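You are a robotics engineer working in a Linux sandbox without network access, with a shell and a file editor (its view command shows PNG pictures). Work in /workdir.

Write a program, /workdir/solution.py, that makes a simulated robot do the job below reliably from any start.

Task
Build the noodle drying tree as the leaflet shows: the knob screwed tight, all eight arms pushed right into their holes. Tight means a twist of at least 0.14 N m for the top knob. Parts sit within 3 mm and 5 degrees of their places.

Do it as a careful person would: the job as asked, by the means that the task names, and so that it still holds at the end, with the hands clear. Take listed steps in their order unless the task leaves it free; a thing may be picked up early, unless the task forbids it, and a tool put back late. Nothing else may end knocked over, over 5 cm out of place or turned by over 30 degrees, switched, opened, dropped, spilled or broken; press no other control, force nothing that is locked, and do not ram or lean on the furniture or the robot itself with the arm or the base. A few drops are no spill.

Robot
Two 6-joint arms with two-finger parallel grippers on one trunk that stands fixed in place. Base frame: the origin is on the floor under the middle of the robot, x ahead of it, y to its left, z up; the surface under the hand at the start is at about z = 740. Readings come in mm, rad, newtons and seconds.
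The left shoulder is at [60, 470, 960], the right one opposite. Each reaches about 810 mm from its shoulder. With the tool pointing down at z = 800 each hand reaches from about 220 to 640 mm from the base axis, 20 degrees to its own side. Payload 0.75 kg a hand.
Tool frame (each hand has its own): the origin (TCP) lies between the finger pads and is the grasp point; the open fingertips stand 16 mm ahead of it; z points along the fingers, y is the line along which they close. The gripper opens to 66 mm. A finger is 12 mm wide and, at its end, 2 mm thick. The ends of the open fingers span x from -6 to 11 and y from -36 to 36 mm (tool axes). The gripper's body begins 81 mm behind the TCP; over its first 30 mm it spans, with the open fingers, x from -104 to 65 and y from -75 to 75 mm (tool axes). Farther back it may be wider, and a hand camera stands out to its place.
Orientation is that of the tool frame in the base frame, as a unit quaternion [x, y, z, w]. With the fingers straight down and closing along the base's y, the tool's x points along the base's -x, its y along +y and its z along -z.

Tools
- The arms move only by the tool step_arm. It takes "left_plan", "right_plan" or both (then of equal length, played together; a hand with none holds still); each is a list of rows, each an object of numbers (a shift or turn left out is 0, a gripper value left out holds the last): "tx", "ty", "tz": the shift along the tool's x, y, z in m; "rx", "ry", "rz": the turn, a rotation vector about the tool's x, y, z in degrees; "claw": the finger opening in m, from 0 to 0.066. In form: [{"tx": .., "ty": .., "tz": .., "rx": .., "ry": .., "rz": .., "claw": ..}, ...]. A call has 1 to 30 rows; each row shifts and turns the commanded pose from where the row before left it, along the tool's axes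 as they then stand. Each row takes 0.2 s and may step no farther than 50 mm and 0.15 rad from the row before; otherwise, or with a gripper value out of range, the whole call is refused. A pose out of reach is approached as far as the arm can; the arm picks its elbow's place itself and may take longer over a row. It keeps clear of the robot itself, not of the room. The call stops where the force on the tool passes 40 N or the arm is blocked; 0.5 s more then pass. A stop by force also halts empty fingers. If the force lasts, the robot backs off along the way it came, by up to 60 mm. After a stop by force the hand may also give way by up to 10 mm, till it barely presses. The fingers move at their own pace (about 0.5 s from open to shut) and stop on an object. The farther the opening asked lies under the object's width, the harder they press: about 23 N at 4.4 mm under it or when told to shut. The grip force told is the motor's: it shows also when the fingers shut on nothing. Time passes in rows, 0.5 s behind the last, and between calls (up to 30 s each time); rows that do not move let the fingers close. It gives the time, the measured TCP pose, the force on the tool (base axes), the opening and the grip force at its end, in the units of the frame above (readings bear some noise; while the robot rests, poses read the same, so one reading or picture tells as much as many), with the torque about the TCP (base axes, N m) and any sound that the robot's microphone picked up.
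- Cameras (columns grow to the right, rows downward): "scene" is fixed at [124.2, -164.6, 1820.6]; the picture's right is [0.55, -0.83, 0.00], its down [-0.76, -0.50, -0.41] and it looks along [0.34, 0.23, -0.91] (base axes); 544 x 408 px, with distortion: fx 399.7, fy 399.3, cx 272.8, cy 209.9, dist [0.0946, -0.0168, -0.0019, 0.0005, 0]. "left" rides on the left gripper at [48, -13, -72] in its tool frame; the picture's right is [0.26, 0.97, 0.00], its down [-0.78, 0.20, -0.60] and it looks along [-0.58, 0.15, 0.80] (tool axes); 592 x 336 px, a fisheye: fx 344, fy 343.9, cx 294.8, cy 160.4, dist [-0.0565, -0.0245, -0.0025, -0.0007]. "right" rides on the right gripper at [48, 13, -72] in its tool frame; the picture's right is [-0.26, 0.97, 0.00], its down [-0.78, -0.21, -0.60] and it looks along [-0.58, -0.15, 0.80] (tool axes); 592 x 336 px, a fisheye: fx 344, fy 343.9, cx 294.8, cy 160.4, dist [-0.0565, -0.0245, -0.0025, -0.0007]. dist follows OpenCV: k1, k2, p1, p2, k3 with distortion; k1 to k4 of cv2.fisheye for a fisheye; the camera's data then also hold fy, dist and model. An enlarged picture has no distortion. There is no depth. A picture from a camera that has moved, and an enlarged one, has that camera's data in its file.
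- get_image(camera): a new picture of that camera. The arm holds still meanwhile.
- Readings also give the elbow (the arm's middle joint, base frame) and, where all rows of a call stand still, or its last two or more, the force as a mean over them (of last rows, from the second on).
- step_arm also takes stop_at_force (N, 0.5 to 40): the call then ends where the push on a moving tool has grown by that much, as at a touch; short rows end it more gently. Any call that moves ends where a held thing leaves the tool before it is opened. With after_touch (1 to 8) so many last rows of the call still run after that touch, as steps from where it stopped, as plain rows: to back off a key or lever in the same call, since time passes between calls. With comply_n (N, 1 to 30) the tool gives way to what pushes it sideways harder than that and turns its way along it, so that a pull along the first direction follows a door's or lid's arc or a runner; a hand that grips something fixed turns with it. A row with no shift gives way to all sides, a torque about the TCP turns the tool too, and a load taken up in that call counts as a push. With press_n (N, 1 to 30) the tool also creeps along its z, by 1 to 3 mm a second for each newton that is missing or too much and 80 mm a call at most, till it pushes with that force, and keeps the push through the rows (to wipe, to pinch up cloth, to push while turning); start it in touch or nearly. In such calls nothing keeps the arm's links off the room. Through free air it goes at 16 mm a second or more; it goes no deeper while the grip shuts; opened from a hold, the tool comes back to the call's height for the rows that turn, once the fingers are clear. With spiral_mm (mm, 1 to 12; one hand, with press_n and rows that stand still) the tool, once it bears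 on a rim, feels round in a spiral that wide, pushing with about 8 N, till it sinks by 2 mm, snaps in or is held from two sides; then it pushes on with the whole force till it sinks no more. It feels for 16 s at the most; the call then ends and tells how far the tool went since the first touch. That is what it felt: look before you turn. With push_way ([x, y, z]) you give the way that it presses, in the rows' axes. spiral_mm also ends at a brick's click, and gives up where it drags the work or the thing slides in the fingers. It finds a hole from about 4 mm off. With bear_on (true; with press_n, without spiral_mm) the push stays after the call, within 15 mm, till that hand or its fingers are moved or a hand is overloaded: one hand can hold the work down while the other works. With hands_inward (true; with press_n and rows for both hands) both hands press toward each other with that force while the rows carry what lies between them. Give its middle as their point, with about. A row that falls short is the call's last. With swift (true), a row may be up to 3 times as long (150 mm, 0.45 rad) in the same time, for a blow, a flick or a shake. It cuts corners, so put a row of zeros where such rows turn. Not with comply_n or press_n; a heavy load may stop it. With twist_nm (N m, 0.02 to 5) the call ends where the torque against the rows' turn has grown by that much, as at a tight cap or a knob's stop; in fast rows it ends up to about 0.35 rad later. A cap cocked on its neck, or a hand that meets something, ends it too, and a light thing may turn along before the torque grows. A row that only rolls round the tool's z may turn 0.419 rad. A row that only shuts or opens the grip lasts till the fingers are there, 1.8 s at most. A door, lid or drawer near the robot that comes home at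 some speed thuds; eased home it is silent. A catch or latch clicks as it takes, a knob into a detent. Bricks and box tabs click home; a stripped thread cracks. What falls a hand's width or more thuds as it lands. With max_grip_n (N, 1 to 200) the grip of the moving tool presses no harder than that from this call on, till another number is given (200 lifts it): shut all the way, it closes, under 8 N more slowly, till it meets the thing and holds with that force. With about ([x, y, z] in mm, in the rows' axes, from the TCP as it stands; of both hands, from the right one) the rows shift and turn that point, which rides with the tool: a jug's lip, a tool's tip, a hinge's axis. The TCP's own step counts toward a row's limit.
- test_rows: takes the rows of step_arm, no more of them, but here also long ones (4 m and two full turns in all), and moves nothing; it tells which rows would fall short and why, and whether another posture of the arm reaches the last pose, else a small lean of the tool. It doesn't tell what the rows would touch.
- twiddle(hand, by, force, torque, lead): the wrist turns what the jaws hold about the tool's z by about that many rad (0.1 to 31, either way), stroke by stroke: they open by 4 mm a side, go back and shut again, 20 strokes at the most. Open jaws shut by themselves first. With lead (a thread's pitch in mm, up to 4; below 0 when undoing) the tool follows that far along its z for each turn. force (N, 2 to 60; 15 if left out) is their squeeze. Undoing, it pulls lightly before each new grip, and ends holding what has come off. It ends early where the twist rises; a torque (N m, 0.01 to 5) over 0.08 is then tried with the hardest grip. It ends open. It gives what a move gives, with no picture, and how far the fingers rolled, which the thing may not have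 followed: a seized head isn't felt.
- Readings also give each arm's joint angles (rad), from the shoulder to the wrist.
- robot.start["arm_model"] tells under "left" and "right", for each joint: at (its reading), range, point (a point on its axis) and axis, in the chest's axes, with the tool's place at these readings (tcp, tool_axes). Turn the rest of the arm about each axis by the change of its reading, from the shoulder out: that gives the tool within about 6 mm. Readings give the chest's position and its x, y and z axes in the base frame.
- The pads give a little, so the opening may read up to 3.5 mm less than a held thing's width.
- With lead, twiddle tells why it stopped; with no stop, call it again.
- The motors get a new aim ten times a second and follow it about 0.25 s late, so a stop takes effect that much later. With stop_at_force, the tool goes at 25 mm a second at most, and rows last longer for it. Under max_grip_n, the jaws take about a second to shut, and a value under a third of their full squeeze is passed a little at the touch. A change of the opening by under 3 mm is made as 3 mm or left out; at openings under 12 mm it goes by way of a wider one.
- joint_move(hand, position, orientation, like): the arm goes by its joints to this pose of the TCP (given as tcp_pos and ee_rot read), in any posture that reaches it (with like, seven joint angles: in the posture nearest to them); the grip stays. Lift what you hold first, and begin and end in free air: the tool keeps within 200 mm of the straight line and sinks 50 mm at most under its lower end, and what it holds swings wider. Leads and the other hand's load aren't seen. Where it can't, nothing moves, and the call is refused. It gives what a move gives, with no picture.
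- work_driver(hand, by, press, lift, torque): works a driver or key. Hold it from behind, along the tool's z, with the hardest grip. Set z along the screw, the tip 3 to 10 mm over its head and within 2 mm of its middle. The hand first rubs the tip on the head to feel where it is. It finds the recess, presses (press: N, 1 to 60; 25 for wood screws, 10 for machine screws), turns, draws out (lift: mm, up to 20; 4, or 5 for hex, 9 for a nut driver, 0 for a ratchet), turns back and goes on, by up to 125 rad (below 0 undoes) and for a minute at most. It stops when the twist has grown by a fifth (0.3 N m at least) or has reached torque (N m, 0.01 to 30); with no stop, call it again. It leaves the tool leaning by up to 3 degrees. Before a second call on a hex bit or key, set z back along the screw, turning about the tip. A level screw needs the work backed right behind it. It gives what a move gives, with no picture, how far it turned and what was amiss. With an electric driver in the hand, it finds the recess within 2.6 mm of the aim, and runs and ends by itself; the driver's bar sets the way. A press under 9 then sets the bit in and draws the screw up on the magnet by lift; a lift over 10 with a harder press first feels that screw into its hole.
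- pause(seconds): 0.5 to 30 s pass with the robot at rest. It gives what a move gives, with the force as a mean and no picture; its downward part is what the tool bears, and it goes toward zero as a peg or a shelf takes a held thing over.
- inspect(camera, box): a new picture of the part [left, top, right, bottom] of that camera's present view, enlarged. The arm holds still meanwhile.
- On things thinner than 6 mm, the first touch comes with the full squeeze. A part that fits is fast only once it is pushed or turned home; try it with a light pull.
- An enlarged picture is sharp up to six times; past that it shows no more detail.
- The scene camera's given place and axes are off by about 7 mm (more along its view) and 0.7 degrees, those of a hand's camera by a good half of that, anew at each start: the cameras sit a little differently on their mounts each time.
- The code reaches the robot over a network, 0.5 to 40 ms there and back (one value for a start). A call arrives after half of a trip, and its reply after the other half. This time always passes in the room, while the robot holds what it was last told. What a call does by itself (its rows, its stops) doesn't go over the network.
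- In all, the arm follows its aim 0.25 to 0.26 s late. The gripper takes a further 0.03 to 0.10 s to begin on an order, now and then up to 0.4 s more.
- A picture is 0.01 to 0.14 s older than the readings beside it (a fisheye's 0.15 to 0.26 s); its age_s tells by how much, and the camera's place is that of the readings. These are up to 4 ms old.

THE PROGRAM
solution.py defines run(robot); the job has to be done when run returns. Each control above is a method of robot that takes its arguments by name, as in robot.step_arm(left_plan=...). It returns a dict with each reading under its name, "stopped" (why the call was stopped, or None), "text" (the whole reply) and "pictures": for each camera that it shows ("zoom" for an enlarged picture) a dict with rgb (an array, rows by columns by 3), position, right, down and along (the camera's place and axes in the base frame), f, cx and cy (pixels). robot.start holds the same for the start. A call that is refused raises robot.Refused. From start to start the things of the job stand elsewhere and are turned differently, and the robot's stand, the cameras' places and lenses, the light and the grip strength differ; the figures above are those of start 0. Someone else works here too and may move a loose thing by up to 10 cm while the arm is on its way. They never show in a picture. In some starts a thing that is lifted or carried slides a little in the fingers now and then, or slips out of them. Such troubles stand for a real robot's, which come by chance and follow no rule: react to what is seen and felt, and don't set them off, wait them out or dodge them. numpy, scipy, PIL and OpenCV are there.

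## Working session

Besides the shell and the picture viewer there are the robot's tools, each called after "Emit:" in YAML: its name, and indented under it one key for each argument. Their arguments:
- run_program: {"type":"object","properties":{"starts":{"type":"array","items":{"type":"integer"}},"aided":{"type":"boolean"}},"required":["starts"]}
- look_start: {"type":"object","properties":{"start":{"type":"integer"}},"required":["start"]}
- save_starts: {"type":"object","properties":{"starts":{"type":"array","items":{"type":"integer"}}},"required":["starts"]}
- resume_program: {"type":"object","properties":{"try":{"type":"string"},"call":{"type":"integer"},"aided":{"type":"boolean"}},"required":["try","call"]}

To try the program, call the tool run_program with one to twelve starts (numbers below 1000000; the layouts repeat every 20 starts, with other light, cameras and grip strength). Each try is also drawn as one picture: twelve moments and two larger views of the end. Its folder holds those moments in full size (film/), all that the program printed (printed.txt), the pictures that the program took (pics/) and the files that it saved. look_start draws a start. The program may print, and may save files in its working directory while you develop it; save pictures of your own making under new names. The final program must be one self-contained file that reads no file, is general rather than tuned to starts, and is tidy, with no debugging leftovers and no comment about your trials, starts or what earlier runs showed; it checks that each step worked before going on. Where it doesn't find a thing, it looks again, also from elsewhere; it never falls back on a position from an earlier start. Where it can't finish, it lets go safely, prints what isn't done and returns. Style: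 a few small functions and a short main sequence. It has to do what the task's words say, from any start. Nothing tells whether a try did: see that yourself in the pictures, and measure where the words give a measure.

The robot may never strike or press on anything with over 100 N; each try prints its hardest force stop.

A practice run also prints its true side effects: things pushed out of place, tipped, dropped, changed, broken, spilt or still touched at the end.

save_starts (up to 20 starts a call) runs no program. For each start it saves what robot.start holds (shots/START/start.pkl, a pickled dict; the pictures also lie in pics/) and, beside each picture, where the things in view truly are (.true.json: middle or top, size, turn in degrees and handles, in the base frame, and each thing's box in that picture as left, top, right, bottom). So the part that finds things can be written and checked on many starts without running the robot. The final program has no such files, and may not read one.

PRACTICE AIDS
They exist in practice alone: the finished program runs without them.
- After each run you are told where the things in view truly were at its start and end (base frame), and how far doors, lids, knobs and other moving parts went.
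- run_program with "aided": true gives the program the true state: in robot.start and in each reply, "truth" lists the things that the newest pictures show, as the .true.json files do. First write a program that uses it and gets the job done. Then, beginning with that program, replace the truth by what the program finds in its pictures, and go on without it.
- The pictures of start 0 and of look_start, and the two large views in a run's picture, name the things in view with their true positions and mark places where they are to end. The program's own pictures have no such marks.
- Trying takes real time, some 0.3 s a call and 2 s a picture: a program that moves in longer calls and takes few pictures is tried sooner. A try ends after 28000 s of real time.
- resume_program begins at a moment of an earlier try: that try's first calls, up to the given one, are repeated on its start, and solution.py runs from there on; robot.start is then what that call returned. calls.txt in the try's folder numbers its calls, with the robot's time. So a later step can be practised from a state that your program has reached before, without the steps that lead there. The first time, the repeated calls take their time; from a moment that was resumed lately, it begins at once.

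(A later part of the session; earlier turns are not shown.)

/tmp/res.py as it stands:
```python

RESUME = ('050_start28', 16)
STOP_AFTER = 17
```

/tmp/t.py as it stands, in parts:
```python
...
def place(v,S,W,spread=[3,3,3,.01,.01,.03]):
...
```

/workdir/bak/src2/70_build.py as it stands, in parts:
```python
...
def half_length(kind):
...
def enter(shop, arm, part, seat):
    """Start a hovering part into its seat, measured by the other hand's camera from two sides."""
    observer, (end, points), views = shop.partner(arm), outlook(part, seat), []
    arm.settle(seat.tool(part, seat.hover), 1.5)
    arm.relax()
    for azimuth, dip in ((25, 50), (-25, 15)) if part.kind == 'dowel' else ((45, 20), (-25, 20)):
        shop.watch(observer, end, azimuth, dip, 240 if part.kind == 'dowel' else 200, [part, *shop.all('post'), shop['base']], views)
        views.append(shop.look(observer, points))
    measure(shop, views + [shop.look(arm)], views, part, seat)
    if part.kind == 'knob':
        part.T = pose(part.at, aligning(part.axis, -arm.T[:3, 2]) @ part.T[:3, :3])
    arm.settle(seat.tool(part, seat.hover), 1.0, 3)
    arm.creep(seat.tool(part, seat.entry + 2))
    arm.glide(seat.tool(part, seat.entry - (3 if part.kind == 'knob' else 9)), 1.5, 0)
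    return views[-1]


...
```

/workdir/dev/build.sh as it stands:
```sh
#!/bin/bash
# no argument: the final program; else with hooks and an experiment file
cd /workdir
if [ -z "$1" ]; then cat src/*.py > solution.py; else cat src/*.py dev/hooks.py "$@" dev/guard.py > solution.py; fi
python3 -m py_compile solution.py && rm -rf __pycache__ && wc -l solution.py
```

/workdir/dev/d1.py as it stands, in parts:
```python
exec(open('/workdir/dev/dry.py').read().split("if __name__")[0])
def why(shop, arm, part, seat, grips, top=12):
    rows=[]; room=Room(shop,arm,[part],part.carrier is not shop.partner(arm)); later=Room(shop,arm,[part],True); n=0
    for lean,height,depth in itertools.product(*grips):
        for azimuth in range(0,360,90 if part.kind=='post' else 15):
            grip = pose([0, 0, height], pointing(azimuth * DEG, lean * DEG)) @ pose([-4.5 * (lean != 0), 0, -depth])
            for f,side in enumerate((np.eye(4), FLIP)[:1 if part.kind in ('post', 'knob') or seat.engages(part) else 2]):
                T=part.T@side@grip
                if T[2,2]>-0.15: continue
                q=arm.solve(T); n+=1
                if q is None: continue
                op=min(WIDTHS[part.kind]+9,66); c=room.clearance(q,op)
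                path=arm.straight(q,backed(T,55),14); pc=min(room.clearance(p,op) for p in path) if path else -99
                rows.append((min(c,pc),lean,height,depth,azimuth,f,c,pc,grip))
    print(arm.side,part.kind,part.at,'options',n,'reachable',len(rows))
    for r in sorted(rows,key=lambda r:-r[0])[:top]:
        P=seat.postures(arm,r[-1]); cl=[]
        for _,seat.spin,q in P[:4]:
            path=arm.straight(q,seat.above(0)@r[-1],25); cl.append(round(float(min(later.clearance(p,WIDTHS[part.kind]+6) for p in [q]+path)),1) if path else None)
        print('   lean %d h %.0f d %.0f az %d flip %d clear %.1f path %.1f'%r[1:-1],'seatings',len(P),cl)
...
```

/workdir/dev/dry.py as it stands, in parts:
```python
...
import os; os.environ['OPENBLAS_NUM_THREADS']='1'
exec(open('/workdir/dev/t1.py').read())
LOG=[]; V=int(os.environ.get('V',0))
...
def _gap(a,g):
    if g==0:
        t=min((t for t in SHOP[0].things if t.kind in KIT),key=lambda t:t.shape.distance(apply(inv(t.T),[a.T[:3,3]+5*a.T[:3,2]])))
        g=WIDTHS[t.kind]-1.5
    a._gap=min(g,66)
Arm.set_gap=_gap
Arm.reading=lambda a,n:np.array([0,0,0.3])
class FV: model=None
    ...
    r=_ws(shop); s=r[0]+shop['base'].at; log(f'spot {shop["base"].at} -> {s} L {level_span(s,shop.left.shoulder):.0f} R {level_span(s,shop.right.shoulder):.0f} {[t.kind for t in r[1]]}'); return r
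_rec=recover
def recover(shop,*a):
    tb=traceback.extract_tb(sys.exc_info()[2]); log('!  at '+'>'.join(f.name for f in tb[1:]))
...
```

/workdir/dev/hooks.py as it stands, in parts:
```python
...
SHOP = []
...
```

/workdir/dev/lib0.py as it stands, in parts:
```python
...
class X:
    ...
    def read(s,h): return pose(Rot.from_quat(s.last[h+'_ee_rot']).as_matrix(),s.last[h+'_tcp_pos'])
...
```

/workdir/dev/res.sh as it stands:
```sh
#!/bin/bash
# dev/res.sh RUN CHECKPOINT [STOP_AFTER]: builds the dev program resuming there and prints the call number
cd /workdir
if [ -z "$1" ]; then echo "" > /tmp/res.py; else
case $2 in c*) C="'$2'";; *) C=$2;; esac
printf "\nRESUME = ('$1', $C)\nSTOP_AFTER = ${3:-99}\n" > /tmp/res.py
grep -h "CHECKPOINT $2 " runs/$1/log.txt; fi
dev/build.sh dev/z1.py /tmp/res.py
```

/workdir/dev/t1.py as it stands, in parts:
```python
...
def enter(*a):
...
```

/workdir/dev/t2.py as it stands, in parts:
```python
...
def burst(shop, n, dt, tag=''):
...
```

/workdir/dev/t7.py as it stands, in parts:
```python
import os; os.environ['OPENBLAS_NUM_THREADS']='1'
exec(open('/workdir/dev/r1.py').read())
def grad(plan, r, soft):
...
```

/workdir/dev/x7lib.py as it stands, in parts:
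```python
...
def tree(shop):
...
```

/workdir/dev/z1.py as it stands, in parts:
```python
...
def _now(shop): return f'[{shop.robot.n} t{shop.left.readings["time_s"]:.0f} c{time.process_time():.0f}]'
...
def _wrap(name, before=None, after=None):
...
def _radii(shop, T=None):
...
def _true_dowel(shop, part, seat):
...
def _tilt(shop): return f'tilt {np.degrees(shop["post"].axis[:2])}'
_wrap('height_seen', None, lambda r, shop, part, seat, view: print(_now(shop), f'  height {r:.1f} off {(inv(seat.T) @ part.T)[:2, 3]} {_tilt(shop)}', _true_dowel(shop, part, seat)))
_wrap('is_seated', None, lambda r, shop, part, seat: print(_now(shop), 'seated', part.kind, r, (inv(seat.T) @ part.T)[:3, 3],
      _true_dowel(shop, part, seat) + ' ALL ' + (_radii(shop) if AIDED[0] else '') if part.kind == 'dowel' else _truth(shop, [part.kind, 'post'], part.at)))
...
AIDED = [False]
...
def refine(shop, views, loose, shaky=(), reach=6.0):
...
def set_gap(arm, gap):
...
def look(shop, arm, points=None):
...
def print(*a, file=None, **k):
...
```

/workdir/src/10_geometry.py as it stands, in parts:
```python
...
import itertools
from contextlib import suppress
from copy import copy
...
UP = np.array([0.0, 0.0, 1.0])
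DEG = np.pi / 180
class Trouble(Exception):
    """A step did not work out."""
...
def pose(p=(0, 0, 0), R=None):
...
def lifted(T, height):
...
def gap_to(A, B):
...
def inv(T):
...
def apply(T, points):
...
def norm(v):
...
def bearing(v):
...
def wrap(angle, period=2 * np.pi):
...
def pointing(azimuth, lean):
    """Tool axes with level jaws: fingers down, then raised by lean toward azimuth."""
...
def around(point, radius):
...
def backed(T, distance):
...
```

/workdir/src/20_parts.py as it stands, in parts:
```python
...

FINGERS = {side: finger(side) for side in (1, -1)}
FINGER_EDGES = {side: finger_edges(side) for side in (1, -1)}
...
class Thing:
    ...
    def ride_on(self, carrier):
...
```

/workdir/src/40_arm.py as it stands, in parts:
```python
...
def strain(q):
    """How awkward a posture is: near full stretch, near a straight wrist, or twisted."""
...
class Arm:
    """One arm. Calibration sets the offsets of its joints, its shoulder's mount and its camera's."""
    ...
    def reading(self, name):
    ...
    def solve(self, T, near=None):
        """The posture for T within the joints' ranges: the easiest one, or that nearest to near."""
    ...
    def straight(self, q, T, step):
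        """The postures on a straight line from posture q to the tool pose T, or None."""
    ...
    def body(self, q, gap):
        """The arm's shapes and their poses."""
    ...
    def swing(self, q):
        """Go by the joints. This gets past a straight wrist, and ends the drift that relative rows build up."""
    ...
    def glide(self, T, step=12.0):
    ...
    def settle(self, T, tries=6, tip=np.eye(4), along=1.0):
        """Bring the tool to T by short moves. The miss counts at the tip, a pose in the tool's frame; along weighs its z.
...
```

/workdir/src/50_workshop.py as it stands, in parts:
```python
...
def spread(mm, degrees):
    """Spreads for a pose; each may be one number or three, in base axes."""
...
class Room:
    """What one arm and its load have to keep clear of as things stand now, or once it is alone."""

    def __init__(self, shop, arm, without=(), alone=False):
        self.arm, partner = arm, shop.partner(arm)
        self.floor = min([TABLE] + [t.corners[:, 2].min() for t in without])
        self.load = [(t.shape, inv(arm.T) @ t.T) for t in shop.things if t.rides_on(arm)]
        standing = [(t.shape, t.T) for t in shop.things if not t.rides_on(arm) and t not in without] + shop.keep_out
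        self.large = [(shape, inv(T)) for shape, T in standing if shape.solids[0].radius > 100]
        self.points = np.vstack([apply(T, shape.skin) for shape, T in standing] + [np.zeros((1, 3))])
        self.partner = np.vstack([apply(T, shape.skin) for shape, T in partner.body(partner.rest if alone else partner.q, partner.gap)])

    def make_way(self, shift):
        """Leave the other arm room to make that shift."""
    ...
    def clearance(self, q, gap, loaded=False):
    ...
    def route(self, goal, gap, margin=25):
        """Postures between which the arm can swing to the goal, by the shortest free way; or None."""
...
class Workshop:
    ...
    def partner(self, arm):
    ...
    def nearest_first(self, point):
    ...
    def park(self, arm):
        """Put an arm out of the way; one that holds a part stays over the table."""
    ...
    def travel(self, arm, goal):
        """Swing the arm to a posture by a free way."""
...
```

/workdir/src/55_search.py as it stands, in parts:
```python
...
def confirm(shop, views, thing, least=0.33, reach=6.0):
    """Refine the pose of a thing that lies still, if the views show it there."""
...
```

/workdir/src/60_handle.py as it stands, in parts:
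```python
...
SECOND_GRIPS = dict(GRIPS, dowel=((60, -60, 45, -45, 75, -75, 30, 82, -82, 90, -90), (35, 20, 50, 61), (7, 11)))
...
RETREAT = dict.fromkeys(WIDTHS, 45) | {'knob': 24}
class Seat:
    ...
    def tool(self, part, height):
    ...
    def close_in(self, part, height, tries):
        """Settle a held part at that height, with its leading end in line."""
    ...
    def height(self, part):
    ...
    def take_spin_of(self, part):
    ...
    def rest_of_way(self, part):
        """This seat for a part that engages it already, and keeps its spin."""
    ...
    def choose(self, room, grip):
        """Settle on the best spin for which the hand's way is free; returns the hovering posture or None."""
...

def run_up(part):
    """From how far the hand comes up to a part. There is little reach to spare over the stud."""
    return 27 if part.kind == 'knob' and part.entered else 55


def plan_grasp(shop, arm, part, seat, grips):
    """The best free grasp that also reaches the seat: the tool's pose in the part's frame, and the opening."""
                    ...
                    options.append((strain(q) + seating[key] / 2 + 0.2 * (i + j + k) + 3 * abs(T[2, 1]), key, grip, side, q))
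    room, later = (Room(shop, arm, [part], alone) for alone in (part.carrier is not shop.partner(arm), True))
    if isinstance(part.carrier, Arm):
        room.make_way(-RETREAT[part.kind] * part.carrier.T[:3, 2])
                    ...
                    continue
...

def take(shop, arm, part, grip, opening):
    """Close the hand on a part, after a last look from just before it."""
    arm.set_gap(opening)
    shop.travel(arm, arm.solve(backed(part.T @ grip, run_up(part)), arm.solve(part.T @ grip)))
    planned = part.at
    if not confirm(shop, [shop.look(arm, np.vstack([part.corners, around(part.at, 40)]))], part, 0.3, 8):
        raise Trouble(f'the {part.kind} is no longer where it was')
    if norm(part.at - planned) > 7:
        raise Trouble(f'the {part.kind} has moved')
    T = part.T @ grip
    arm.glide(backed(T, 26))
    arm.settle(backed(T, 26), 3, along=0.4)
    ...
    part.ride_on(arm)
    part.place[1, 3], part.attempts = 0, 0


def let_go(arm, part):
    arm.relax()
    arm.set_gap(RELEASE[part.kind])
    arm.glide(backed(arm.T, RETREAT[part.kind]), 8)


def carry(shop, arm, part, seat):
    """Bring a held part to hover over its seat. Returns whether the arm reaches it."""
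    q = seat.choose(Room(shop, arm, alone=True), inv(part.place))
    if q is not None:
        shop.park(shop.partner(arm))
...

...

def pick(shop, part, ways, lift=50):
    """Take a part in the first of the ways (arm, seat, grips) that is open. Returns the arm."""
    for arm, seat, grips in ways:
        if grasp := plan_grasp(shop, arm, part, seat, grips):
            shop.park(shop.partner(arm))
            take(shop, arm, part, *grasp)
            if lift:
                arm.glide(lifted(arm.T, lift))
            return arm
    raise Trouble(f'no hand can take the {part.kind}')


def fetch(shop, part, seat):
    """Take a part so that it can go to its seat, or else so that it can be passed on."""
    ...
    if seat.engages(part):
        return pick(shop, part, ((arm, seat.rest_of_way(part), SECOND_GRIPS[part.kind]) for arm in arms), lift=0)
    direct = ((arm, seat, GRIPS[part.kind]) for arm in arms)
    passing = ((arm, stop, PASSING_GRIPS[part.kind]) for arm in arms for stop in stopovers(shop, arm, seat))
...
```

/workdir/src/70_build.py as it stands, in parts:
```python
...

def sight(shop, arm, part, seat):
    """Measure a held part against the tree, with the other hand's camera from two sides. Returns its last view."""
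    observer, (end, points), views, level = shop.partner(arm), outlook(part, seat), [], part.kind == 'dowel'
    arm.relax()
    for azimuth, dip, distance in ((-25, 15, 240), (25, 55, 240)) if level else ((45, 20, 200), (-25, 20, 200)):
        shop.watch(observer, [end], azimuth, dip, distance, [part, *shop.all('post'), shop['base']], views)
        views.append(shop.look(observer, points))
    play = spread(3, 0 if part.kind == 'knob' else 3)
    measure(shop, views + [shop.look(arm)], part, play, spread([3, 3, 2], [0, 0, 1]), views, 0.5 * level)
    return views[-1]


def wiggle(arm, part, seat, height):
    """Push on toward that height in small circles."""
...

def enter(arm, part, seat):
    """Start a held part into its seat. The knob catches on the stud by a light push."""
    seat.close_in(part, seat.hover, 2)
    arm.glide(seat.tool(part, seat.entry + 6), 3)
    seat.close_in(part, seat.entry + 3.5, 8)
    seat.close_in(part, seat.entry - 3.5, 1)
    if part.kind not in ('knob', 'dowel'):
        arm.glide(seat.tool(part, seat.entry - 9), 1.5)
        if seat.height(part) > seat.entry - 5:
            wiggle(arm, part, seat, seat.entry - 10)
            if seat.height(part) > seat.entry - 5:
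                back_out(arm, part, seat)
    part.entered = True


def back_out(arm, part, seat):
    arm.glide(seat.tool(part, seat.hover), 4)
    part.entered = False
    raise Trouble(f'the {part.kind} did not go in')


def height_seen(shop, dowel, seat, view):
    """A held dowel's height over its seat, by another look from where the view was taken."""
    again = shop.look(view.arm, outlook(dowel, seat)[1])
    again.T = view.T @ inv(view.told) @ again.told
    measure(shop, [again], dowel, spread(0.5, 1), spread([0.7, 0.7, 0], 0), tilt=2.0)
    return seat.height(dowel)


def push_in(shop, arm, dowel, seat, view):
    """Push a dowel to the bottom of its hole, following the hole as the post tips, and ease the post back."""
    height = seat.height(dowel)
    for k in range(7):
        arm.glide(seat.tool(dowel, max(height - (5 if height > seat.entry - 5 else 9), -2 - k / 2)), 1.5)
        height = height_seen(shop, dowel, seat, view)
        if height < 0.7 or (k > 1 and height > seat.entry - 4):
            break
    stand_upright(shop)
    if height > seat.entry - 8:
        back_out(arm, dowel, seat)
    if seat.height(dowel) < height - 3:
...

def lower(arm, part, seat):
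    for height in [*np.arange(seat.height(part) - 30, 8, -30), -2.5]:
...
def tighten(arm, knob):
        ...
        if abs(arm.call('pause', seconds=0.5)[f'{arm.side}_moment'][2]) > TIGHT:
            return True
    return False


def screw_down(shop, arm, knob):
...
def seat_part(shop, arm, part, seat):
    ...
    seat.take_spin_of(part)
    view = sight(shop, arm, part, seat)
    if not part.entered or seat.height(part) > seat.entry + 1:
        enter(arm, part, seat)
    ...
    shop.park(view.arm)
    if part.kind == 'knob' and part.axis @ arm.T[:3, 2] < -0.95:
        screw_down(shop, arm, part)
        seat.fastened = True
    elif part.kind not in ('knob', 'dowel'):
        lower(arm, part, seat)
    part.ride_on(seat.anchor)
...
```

```bash
cd /workdir; cat > /tmp/ed1.py <<'EOF'
import sys; sys.path.insert(0,'dev'); from sub import sub
# ---- handle: split take
sub('60', '''def take(shop, arm, part, grip, opening):
    """Close the hand on a part, after a last look from just before it."""
    arm.set_gap(opening)
    shop.travel(arm, arm.solve(backed(part.T @ grip, run_up(part)), arm.solve(part.T @ grip)))
    planned = part.at
    if not confirm(shop, [shop.look(arm, np.vstack([part.corners, around(part.at, 40)]))], part, 0.3, 8):
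        raise Trouble(f'the {part.kind} is no longer where it was')
    if norm(part.at - planned) > 7:
        raise Trouble(f'the {part.kind} has moved')
    T = part.T @ grip
''', '''def come_up(shop, arm, part, grip, opening):
    """Bring the open hand to just before a part. Returns its view from there."""
    arm.set_gap(opening)
    shop.travel(arm, arm.solve(backed(part.T @ grip, run_up(part)), arm.solve(part.T @ grip)))
    return shop.look(arm, np.vstack([part.corners, around(part.at, 40)]))


def close_on(arm, part, grip):
    T = part.T @ grip
''')
sub('60', '''    part.place[1, 3], part.attempts = 0, 0

''', '''    part.place[1, 3], part.attempts = 0, 0


def take(shop, arm, part, grip, opening):
    """Close the hand on a part, after a last look from just before it."""
    planned = part.at
    if not confirm(shop, [come_up(shop, arm, part, grip, opening)], part, 0.3, 8):
        raise Trouble(f'the {part.kind} is no longer where it was')
    if norm(part.at - planned) > 7:
        raise Trouble(f'the {part.kind} has moved')
    close_on(arm, part, grip)

''')
sub('60', '''def pick(shop, part, ways, lift=50):
    """Take a part in the first of the ways (arm, seat, grips) that is open. Returns the arm."""
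    for arm, seat, grips in ways:
        if grasp := plan_grasp(shop, arm, part, seat, grips):
            shop.park(shop.partner(arm))
            take(shop, arm, part, *grasp)
            if lift:
                arm.glide(lifted(arm.T, lift))
            return arm
    raise Trouble(f'no hand can take the {part.kind}')
''', '''def choose_hand(shop, part, ways):
    """The arm, grip and opening for the first of the ways (arm, seat, grips) that is open. The other arm makes way."""
    for arm, seat, grips in ways:
        if grasp := plan_grasp(shop, arm, part, seat, grips):
            shop.park(shop.partner(arm))
            return arm, *grasp
    raise Trouble(f'no hand can take the {part.kind}')


def pick(shop, part, ways, lift=50):
    arm, grip, opening = choose_hand(shop, part, ways)
    take(shop, arm, part, grip, opening)
    if lift:
        arm.glide(lifted(arm.T, lift))
    return arm


def ways_to_go_on(shop, part, seat):
    return ((arm, seat.rest_of_way(part), SECOND_GRIPS[part.kind]) for arm in shop.nearest_first(part.at))
''')
sub('60', '''        return pick(shop, part, ((arm, seat.rest_of_way(part), SECOND_GRIPS[part.kind]) for arm in arms), lift=0)
''', '''        return pick(shop, part, ways_to_go_on(shop, part, seat), lift=0)
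''')
sub('10', 'from contextlib import suppress', 'from contextlib import contextmanager, suppress')
# ---- build
s = open('src/70_build.py').read()
a, b = s.index('def enter(arm, part, seat):'), s.index('def lower(arm, part, seat):')
s = s[:a] + '''def enter(arm, part, seat):
    """Start a held part into its seat. The knob catches on the stud by a light push."""
    if part.entered and seat.height(part) < seat.entry + 1:
        return
    seat.close_in(part, seat.hover, 2)
    arm.glide(seat.tool(part, seat.entry + 6), 3)
    seat.close_in(part, seat.entry + 3.5, 8)
    seat.close_in(part, seat.entry - 3.5, 1)
    if part.kind != 'knob':
        depth = 12 if part.kind == 'dowel' else 9
        push_on(arm, part, seat, seat.entry - depth, 4, 4)
    part.entered = True


def push_on(arm, part, seat, height, enough, most):
    """Push a held part to that height, wiggling it if it stops short by more than enough. If by more than most, back out."""
    arm.glide(seat.tool(part, height), 1.5)
    if seat.height(part) > height + enough:
        wiggle(arm, part, seat, height - 1)
    if seat.height(part) > height + most:
        arm.glide(seat.tool(part, seat.hover), 4)
        part.entered = False
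        raise Trouble(f'the {part.kind} did not go in')


def pressing_pose(shop, arm, shifts):
    """The easiest free pose for shut fingertips on the knob, while the other hand makes these shifts."""
    room, top, options = Room(shop, arm), apply(shop['knob'].T, half_length('knob') * UP), []
    for shift in shifts:
        room.make_way(shift)
    for lean, aside in itertools.product(range(20, 81, 10), range(-90, 91, 15)):
        R = pointing(bearing(top - arm.shoulder) + aside * DEG, lean * DEG)
        T = pose(top - R @ FINGERTIP, R)
        high = arm.solve(lifted(T, 25))
        if high is not None and arm.straight(high, lifted(T, -30), 14):
            options.append((strain(high) + abs(lean - 35) / 60 + abs(aside) / 90, T, high))
    for _, T, high in sorted(options, key=lambda option: option[0]):
        if room.clearance(high, 0) > 8 and room.clearance(arm.solve(lifted(T, 6), high), 0) > 2 and room.route(high, 0, 12):
            return T, high
    raise Trouble(f'the {arm.side} hand cannot reach the knob')


@contextmanager
def steadying(shop, arm, shifts):
    """Keep a finger pressed on the knob. The post is loose in the base: left free, it tips and rocks the arms out."""
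    T, high = pressing_pose(shop, arm, shifts)
    arm.set_gap(0)
    shop.travel(arm, high)
    try:
        arm.settle(lifted(T, 20), 2)
        arm.glide(lifted(T, 6), 3)
        arm.settle(lifted(T, 2), 2)
        arm.play([{}] * 8, press_n=5, push_way=(-arm.T[2, :3]).tolist(), bear_on=True)
        if abs(gap_to(T, arm.T)[2]) > 6:
            raise Trouble('the finger does not rest on the knob')
        yield
    finally:
        arm.swing(arm.q)
        arm.glide(lifted(arm.T, 25), 3)


def push_in(arm, dowel, seat):
    """Push a dowel to the bottom of its hole, and let go."""
    push_on(arm, dowel, seat, -4, 4.5, 8)
    dowel.ride_on(seat.anchor)
    let_go(arm, dowel)


def push_home(shop, dowel, seat):
    """Take a dowel that stands out of its hole, and push it in."""
    arm, grip, opening = choose_hand(shop, dowel, ways_to_go_on(shop, dowel, seat))
    dowel.ride_on(shop['base'])
    view = come_up(shop, arm, dowel, grip, opening)
    if shop.refine([view], {shop['base']: spread([3, 3, 2], 0), dowel: spread(0.5, 1)}, reach=8)[dowel] < 0.3:
        raise Trouble('the dowel is no longer where it was')
    with steadying(shop, shop.partner(arm), [run_up(dowel) * arm.T[:3, 2], -(seat.height(dowel) + 4) * dowel.axis]):
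        close_on(arm, dowel, grip)
        seat.take_spin_of(dowel)
        push_in(arm, dowel, seat)


''' + s[b:]
a, b = s.index("    view = sight(shop, arm, part, seat)\n"), s.index("    if part.kind == 'knob' and part.axis @")
s = s[:a] + '''    sight(shop, arm, part, seat)
    if part.kind == 'dowel':
        with steadying(shop, shop.partner(arm), [-(seat.height(part) + 4) * part.axis, -RETREAT['dowel'] * arm.T[:3, 2]]):
            enter(arm, part, seat)
            return push_in(arm, part, seat)
    enter(arm, part, seat)
    shop.park(shop.partner(arm))
''' + s[b:]
open('src/70_build.py', 'w').write(s)
sub('70', "    elif part.kind not in ('knob', 'dowel'):\n        lower", "    elif part.kind != 'knob':\n        lower")
sub('70', " from two sides. Returns its last view.\"\"\"", " from two sides.\"\"\"")
sub('70', "views, 0.5 * level)\n    return views[-1]\n", "views, 0.5 * level)\n")
sub('70', '''        return True
    else:
        fetch(shop, part, seat)
''', '''        return True
    else:
        (push_home if part.kind == 'dowel' else fetch)(shop, part, seat)
''')
sub('20', "FINGERS = {side", "FINGERTIP = np.array([10.5, 0, 15.5])\nFINGERS = {side")
# dev
sub('dev/z1.py', '''_wrap('height_seen', None, lambda r, shop, part, seat, view: print(_now(shop), f'  height {r:.1f} off {(inv(seat.T) @ part.T)[:2, 3]} {_tilt(shop)}', _true_dowel(shop, part, seat)))
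''', '''def _fresh(shop):
    if AIDED[0]: shop.robot.last_truth = shop.robot._r.get_image(camera='scene').get('truth', [])
_push_on = push_on
def push_on(arm, part, seat, height, *a):
    shop = SHOP[0]
    try: _push_on(arm, part, seat, height, *a)
    finally:
        if part.kind == 'dowel': _fresh(shop)
        print(_now(shop), f'  pushed to {height:.0f}: {seat.height(part):.1f} off {(inv(seat.T) @ part.T)[:2, 3]}', _true_dowel(shop, part, seat) + ' ALL ' + _radii(shop, shop.robot.last_truth) if part.kind == 'dowel' and AIDED[0] else '')
_wrap('wiggle', lambda arm, part, seat, h: print(f'     wiggle from {seat.height(part):.1f}'))
_wrap('push_home', lambda shop, part, seat: print(_now(shop), f'push home from {seat.height(part):.1f}'))
_wrap('come_up', lambda shop, arm, part, grip, op: traceback.extract_stack()[-3].name == 'push_home' and print(_now(shop), f'  come up {arm.side} lean {np.degrees(np.arccos(-grip[2,2])):.0f} h {grip[2,3]:.0f}'))
_pressing_pose = pressing_pose
def pressing_pose(shop, arm, shifts):
    T, q = _pressing_pose(shop, arm, shifts); arm.press_at = T
    print(_now(shop), f'  press {arm.side} lean {np.degrees(np.arccos(-T[2,2])):.0f} aside {np.degrees(wrap(bearing(T[:3,2]) - bearing(T[:3,3] - arm.shoulder))):.0f} strain {strain(q):.2f}')
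    return T, q
_play = Arm.play
def play(arm, rows, **o):
    T = arm.T; _play(arm, rows, **o)
    if o.get('bear_on'): print(f'     pressed: before {gap_to(arm.press_at, T)[:3]} after {gap_to(arm.press_at, arm.T)[:3]} F {arm.reading("ft_force")}')
Arm.play = play
''')
sub('dev/dry.py', "exec(open('/workdir/dev/t1.py').read())", "exec(open('/workdir/dev/r1.py').read())")
sub('dev/dry.py', "    if g==0:\n", "    if g==0 and traceback.extract_stack()[-2].name!='steadying':\n")
sub('dev/dry.py', "Arm.set_gap=_gap\n", "Arm.set_gap=_gap; Arm.play=lambda a,rows,**o:None\n")
sub('dev/dry.py', "_rec=recover\n", '''_pp=pressing_pose
def pressing_pose(shop,arm,shifts):
    T,q=_pp(shop,arm,shifts); shop.takes.append(f'({arm.side[0]}{np.degrees(np.arccos(-T[2,2])):.0f}/{np.degrees(wrap(bearing(T[:3,2])-bearing(T[:3,3]-arm.shoulder))):.0f}/{strain(q):.1f})'); return T,q
_rec=recover
''')
EOF
python3 /tmp/ed1.py; dev/build.sh; STOP=1 timeout 550 python3 dev/dry.py 0 1 2 3 4 5 6 7 8 9
```

```text
1960 solution.py
0: cpu 50 moves 402 looks 137 swings 189 lpo lpo llo lda lsh lre lwa lkn rdo (l30/0/0.3) rdo ldo (r40/0/0.4) rdo (l30/0/0.3) rdo (l20/15/0.3) rdo ldo (r40/0/0.4) rdo (l30/0/0.3) rdo (l20/0/0.3) rdo (l50/-15/0.6) last: ['done last check of the arms']
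   spot [563.44  56.13 756.  ] -> [413.44  86.13 756.  ] L 522 R 659 []
1: cpu 53 moves 431 looks 143 swings 204 lpo lkn lpo llo lda lsh lre lwa lkn rdo ldo (r40/0/0.4) rdo (l30/0/0.3) rdo ldo (r40/0/0.4) rdo (l30/-45/0.4) rdo (l30/0/0.3) rdo ldo (r40/0/0.4) rdo (l80/-15/0.5) rdo (l30/0/0.3) last: ['done last check of the arms']
   spot [557.14 122.33 756.  ] -> [377.14 122.33 756.  ] L 471 R 672 ['knob']
2: cpu 45 moves 407 looks 141 swings 194 lpo rpo llo lda lsh lre lwa lkn rkn rdo (l30/0/0.3) rdo ldo (r30/0/0.3) rdo (l30/0/0.3) rdo (l30/0/0.3) rdo (l30/0/0.3) rdo (l30/0/0.3) rdo (l30/-15/0.3) rdo (l30/-15/0.3) last: ['done last check of the arms']
   spot [470.8  -38.22 756.  ] -> [340.8  -48.22 756.  ] L 589 R 507 []
3: cpu 46 moves 395 looks 136 swings 186 lpo lpo llo lda lsh lre lwa lkn rdo (l30/0/0.3) ldo (r30/0/0.4) rdo (l80/-31/0.6) rdo (l30/0/0.3) rdo ldo (r30/0/0.4) rdo (l30/0/0.3) rdo (l40/-60/0.5) rdo (l30/-45/0.4) last: ['done last check of the arms']
   spot [438.43  76.74 756.  ] -> [338.43  66.74 756.  ] L 490 R 605 []
4: cpu 54 moves 411 looks 137 swings 197 lpo lpo llo lda lsh lre lwa lkn ldo (r30/0/0.4) rdo (l30/0/0.3) rdo ldo (r30/0/0.4) rdo (l40/-30/0.4) rdo (l30/0/0.3) rdo ldo (r30/0/0.4) rdo (l80/0/0.4) rdo (l30/0/0.3) last: ['done last check of the arms']
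   spot [479.26  84.26 756.  ] -> [339.26  64.26 756.  ] L 493 R 603 []
5: cpu 48 moves 410 looks 141 swings 197 lpo rpo llo lda lsh lre lwa lkn rkn rdo (l40/0/0.4) rdo ldo (r30/0/0.3) rdo (l40/30/0.4) rdo (l40/-30/0.4) rdo (l40/0/0.4) rdo (l40/0/0.4) rdo (l40/30/0.4) rdo (l80/-31/0.7) last: ['done last check of the arms']
   spot [491.14 -71.6  756.  ] -> [381.14 -71.6  756.  ] L 630 R 512 []
6: cpu 49 moves 405 looks 137 swings 192 lpo lpo llo lda lsh lre lwa lkn ldo (r40/0/0.4) rdo (l30/0/0.3) rdo ldo (r40/0/0.4) rdo (l30/0/0.3) rdo (l30/0/0.3) rdo ldo (r40/0/0.4) rdo (l80/0/0.5) rdo (l30/-45/0.4) last: ['done last check of the arms']
   spot [509.52  65.15 756.  ] -> [379.52  95.15 756.  ] L 493 R 649 []
7: cpu 46 moves 413 looks 141 swings 202 lpo rpo llo lda lsh lre lwa lkn rkn rdo (l30/0/0.3) rdo ldo (r30/0/0.3) rdo (l50/15/0.5) rdo (l30/0/0.3) rdo (l30/0/0.3) rdo (l30/0/0.3) rdo (l80/-76/0.9) rdo (l40/-30/0.4) last: ['done last check of the arms']
   spot [579.28  -8.18 756.  ] -> [359.28 -48.18 756.  ] L 598 R 517 []
8: cpu 27 moves 218 looks 80 swings 103 lpo rpo llo lda lsh lre lwa lkn rkn rdo (l40/0/0.4) rdo last: ['done arm']
   spot [495.88 -92.81 756.  ] -> [365.88 -82.81 756.  ] L 632 R 493 []
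   1x !Trying again: the left hand cannot reach the knob.
   1x !  at mount>seat_part>__enter__>steadying>pressing_pose>pressing_pose
   1x !!Hopeless('stop')
9: cpu 43 moves 393 looks 136 swings 185 lpo lpo llo lda lsh lre lwa lkn rdo (l30/0/0.3) rdo (l30/0/0.3) rdo (l30/0/0.3) rdo (l30/0/0.3) rdo (l30/0/0.3) rdo ldo (r30/0/0.3) rdo (l40/0/0.4) rdo (l20/-15/0.3) last: ['done last check of the arms']
   spot [479.88  17.34 756.  ] -> [339.88  27.34 756.  ] L 524 R 571 []
```

```bash
cd /workdir; STOP=1 timeout 570 python3 dev/dry.py 10 11 12 13 14 15 16 17 18 19
```

```text
10: cpu 48 moves 399 looks 137 swings 186 lpo lpo llo lda lsh lre lwa lkn rdo ldo (r40/0/0.4) rdo (l30/45/0.4) rdo (l30/0/0.3) rdo (l70/-76/0.7) rdo (l30/0/0.3) rdo ldo (r40/0/0.4) rdo (l30/0/0.3) rdo (l30/-30/0.3) last: ['done last check of the arms']
   spot [450.67  21.41 756.  ] -> [350.67  71.41 756.  ] L 493 R 615 []
11: cpu 53 moves 405 looks 137 swings 192 lpo lpo llo lda lsh lre lwa lkn rdo (l30/0/0.3) rdo (l30/0/0.3) rdo ldo (r30/0/0.3) rdo (l30/0/0.3) rdo (l30/0/0.3) rdo ldo (r30/0/0.3) rdo (l40/0/0.4) rdo (l30/-15/0.3) last: ['done last check of the arms']
   spot [458.12   2.26 756.  ] -> [338.12  32.26 756.  ] L 519 R 574 []
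12: cpu 47 moves 404 looks 137 swings 191 lpo lpo llo lda lsh lre lwa lkn rdo (l30/0/0.3) rdo (l30/0/0.3) rdo ldo (r40/0/0.4) rdo (l20/0/0.3) rdo (l30/0/0.3) rdo ldo (r40/0/0.4) rdo (l40/0/0.4) rdo (l30/0/0.3) last: ['done last check of the arms']
   spot [589.7   33.78 756.  ] -> [369.7   53.78 756.  ] L 519 R 608 []
   1x !clear right 0.3 in ['seat_part', 'push_in', 'let_go', 'glide']
13: cpu 47 moves 402 looks 137 swings 188 lpo lpo llo lda lsh lre lwa lkn rdo (l30/0/0.3) rdo (l30/0/0.3) rdo ldo (r30/0/0.3) rdo (l30/-45/0.4) rdo (l30/0/0.3) rdo ldo (r30/0/0.3) rdo (l40/-30/0.4) rdo (l30/0/0.3) last: ['done last check of the arms']
   spot [499.75  35.97 756.  ] -> [369.75  45.97 756.  ] L 525 R 602 []
14: cpu 48 moves 407 looks 137 swings 193 lpo lpo llo lda lsh lre lwa lkn rdo (l30/0/0.3) rdo ldo (r40/0/0.4) rdo (l30/0/0.3) rdo (l30/-30/0.3) rdo ldo (r40/0/0.4) rdo (l40/-15/0.4) rdo (l30/-45/0.4) rdo (l50/-30/0.5) last: ['done last check of the arms']
   spot [508.58  19.88 756.  ] -> [378.58  59.88 756.  ] L 519 R 618 []
15: cpu 45 moves 394 looks 136 swings 185 lpo lpo llo lda lsh lre lwa lkn rdo (l30/0/0.3) rdo ldo (r30/0/0.3) rdo (l30/0/0.3) rdo (l30/0/0.3) rdo (l30/0/0.3) rdo (l30/0/0.3) rdo (l20/0/0.3) rdo (l40/-15/0.4) last: ['done last check of the arms']
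   spot [426.07  32.97 756.  ] -> [336.07  42.97 756.  ] L 509 R 583 []
16: cpu 49 moves 420 looks 143 swings 199 lpo lpo llo lda lsh lre lwa lkn lkn rdo (l30/0/0.3) rdo ldo (r40/0/0.4) rdo (l70/-61/0.7) rdo (l30/0/0.3) rdo ldo (r40/0/0.4) rdo (l40/-30/0.4) rdo ldo (r40/0/0.4) rdo (l30/-15/0.3) last: ['done last check of the arms']
   spot [501.14  38.31 756.  ] -> [391.14  58.31 756.  ] L 528 R 624 []
17: cpu 47 moves 412 looks 138 swings 193 lpo lpo llo lda lsh lre lwa lkn rdo ldo (r40/0/0.4) rdo (l30/0/0.3) rdo ldo (r40/0/0.4) rdo (l30/-45/0.4) rdo (l30/0/0.3) rdo ldo (r40/0/0.4) rdo (l40/-30/0.4) rdo (l30/0/0.3) last: ['done last check of the arms']
   spot [517.66  74.33 756.  ] -> [417.66  84.33 756.  ] L 526 R 660 []
18: cpu 91 moves 400 looks 136 swings 192 lpo lpo llo lda lsh lre lwa lkn rdo (l30/0/0.3) rdo ldo (r30/0/0.4) rdo (l80/0/0.5) rdo (l30/0/0.3) rdo (l30/0/0.3) rdo (l40/-30/0.4) rdo (l20/0/0.3) rdo (l50/-45/0.5) last: ['done last check of the arms']
   spot [480.71  32.21 756.  ] -> [370.71  52.21 756.  ] L 521 R 608 []
19: cpu 46 moves 409 looks 141 swings 196 lpo rpo llo lda lsh lre lwa lkn rkn rdo (l30/0/0.3) rdo ldo (r30/0/0.3) rdo (l30/0/0.3) rdo (l30/0/0.3) rdo (l30/0/0.3) rdo (l30/0/0.3) rdo (l30/-15/0.3) rdo (l30/-15/0.3) last: ['done last check of the arms']
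   spot [441.31 -40.31 756.  ] -> [341.31 -50.31 756.  ] L 591 R 505 []
```

```bash
cd /workdir; cat > /tmp/ed2.py <<'EOF'
import sys; sys.path.insert(0,'dev'); from sub import sub
sub('50', '''    """What one arm and its load have to keep clear of as things stand now, or once it is alone."""

    def __init__(self, shop, arm, without=(), alone=False):
''', '''    """What one arm and its load have to keep clear of as things stand now, or with the other arm in the posture beside."""

    def __init__(self, shop, arm, without=(), beside=None):
''')
sub('50', '''        self.partner = np.vstack([apply(T, shape.skin) for shape, T in partner.body(partner.rest if alone else partner.q, partner.gap)])
''', '''        body = partner.body(partner.q, partner.gap) if beside is None else partner.body(beside, 0)
        self.partner = np.vstack([apply(T, shape.skin) for shape, T in body])
''')
sub('60', '''    room, later = (Room(shop, arm, [part], alone) for alone in (part.carrier is not shop.partner(arm), True))
''', '''    partner = shop.partner(arm)
    room, later = (Room(shop, arm, [part], q) for q in (None if part.carrier is partner else partner.rest, standing_by(shop, partner, seat)))
''')
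sub('60', "q = seat.choose(Room(shop, arm, alone=True), inv(part.place))", "q = seat.choose(Room(shop, arm, beside=standing_by(shop, shop.partner(arm), seat)), inv(part.place))")
sub('60', '''def run_up(part):''', '''def on_knob(shop, arm, lean, aside):
    """The tool's pose with shut fingertips on top of the knob; its lean, and its turn from the shoulder's bearing, in degrees."""
    top = apply(shop['knob'].T, half_length('knob') * UP)
    R = pointing(bearing(top - arm.shoulder) + aside * DEG, lean * DEG)
    return pose(top - R @ FINGERTIP, R)


def standing_by(shop, arm, seat):
    """The posture of the arm that does not seat the part. For a dowel, it needs room to steady the tree."""
    return arm.solve(on_knob(shop, arm, 55, 0)) if seat.kind == 'dowel' and seat.anchor else arm.rest


def run_up(part):''')
sub('70', '''    room, top, options = Room(shop, arm), apply(shop['knob'].T, half_length('knob') * UP), []
''', '''    room, options = Room(shop, arm), []
''')
sub('70', '''    for lean, aside in itertools.product(range(20, 81, 10), range(-90, 91, 15)):
        R = pointing(bearing(top - arm.shoulder) + aside * DEG, lean * DEG)
        T = pose(top - R @ FINGERTIP, R)
''', '''    for lean, aside in itertools.product(range(25, 76, 10), range(-90, 91, 15)):
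        T = on_knob(shop, arm, lean, aside)
''')
sub('dev/d1.py', "room=Room(shop,arm,[part],part.carrier is not shop.partner(arm)); later=Room(shop,arm,[part],True)", "room=Room(shop,arm,[part],None if part.carrier is shop.partner(arm) else shop.partner(arm).rest); later=Room(shop,arm,[part],standing_by(shop,shop.partner(arm),seat))")
EOF
python3 /tmp/ed2.py; dev/build.sh; (STOP=1 REPAIR=1 python3 dev/dry.py 8 1 3 4 5 6 7 10 16 18 0 2 9 11 12 13 14 15 17 19 > /tmp/dry.txt 2>&1 &) 
cat > /tmp/x.py <<'EOF'

_push_in = push_in
def push_in(arm, dowel, seat):
    _push_in(arm, dowel, seat); burst(SHOP[0], 2, 0.04, 'let go')
_swing = Arm.swing
def swing(arm, q):
    T = arm.T; _swing(arm, q)
    if traceback.extract_stack()[-2].name == 'steadying':
        print('  released', gap_to(T, arm.T)[:3], arm.reading('ft_force')); burst(SHOP[0], 2, 0.04, 'released')
Arm.swing = swing
_seat_part = seat_part
def seat_part(shop, arm, part, seat):
    _seat_part(shop, arm, part, seat)
    o = shop.partner(arm); print('  lifted', gap_to(o.press_at, o.T)[:3]); burst(shop, 3, 0.04, 'lifted')
EOF
dev/res.sh 050_start28 16 30; dev/build.sh dev/z1.py /tmp/res.py dev/t2.py /tmp/x.py
```

```text
1973 solution.py
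CHECKPOINT 16 at call 1335 t=2411 cpu=134
2206 solution.py
2233 solution.py
```

Emit:
resume_program:
  try: "050_start28"
  call: 1342
  aided: true

```text
start 28: the program ran to its end; ended at 2657 s after 157 calls; force stops 0; side effects: none; picture: runs/057_start28/film.png
truly, at the start (base frame, mm): weighted tree base middle [488.0, -94.0, 756.0], turned -2.0 degrees; square post middle [494.0, 324.0, 765.0], turned -82.0 degrees; long sleeve middle [589.0, 242.0, 798.0], turned 173.0 degrees; dark hub middle [386.0, 245.0, 760.0], turned 158.0 degrees; short sleeve middle [593.0, 85.0, 768.0], turned -144.0 degrees; red hub middle [413.0, 141.0, 760.0], turned 156.0 degrees; thick washer middle [507.0, 193.0, 752.0], turned 90.0 degrees; dowel arm middle [532.0, -231.0, 762.0], turned -6.0 degrees; dowel arm middle [528.0, -266.0, 762.0], turned -6.0 degrees; dowel arm middle [525.0, -301.0, 762.0], turned -6.0 degrees; dowel arm middle [521.0, -336.0, 762.0], turned -6.0 degrees; dowel arm middle [517.0, -371.0, 762.0], turned -6.0 degrees; dowel arm middle [514.0, -405.0, 762.0], turned -6.0 degrees; dowel arm middle [510.0, -440.0, 762.0], turned -6.0 degrees; dowel arm middle [506.0, -475.0, 762.0], turned -6.0 degrees; top knob middle [449.0, 58.0, 762.0], turned 105.0 degrees
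truly, at the end (base frame, mm): weighted tree base middle [369.0, -76.0, 756.0], turned -1.0 degrees; square post middle [369.0, -75.0, 862.0], turned 178.0 degrees; long sleeve middle [369.0, -76.0, 822.0], turned -157.0 degrees; dark hub middle [369.0, -75.0, 884.0], turned 89.0 degrees; short sleeve middle [369.0, -76.0, 916.0], turned -107.0 degrees; red hub middle [369.0, -75.0, 948.0], turned 87.0 degrees; thick washer middle [369.0, -75.0, 964.0], turned 124.0 degrees; dowel arm middle [451.0, -80.0, 881.0], turned -4.0 degrees; dowel arm middle [372.0, 6.0, 881.0], turned 88.0 degrees; dowel arm middle [370.0, -157.0, 881.0], turned 91.0 degrees; dowel arm middle [287.0, -72.0, 881.0], turned -3.0 degrees; dowel arm middle [429.0, -20.0, 945.0], turned -137.0 degrees; dowel arm middle [424.0, -137.0, 945.0], turned -48.0 degrees; dowel arm middle [313.0, -15.0, 945.0], turned 133.0 degrees; dowel arm middle [309.0, -130.0, 945.0], turned 43.0 degrees; top knob middle [369.0, -75.0, 984.0], turned 32.0 degrees
```

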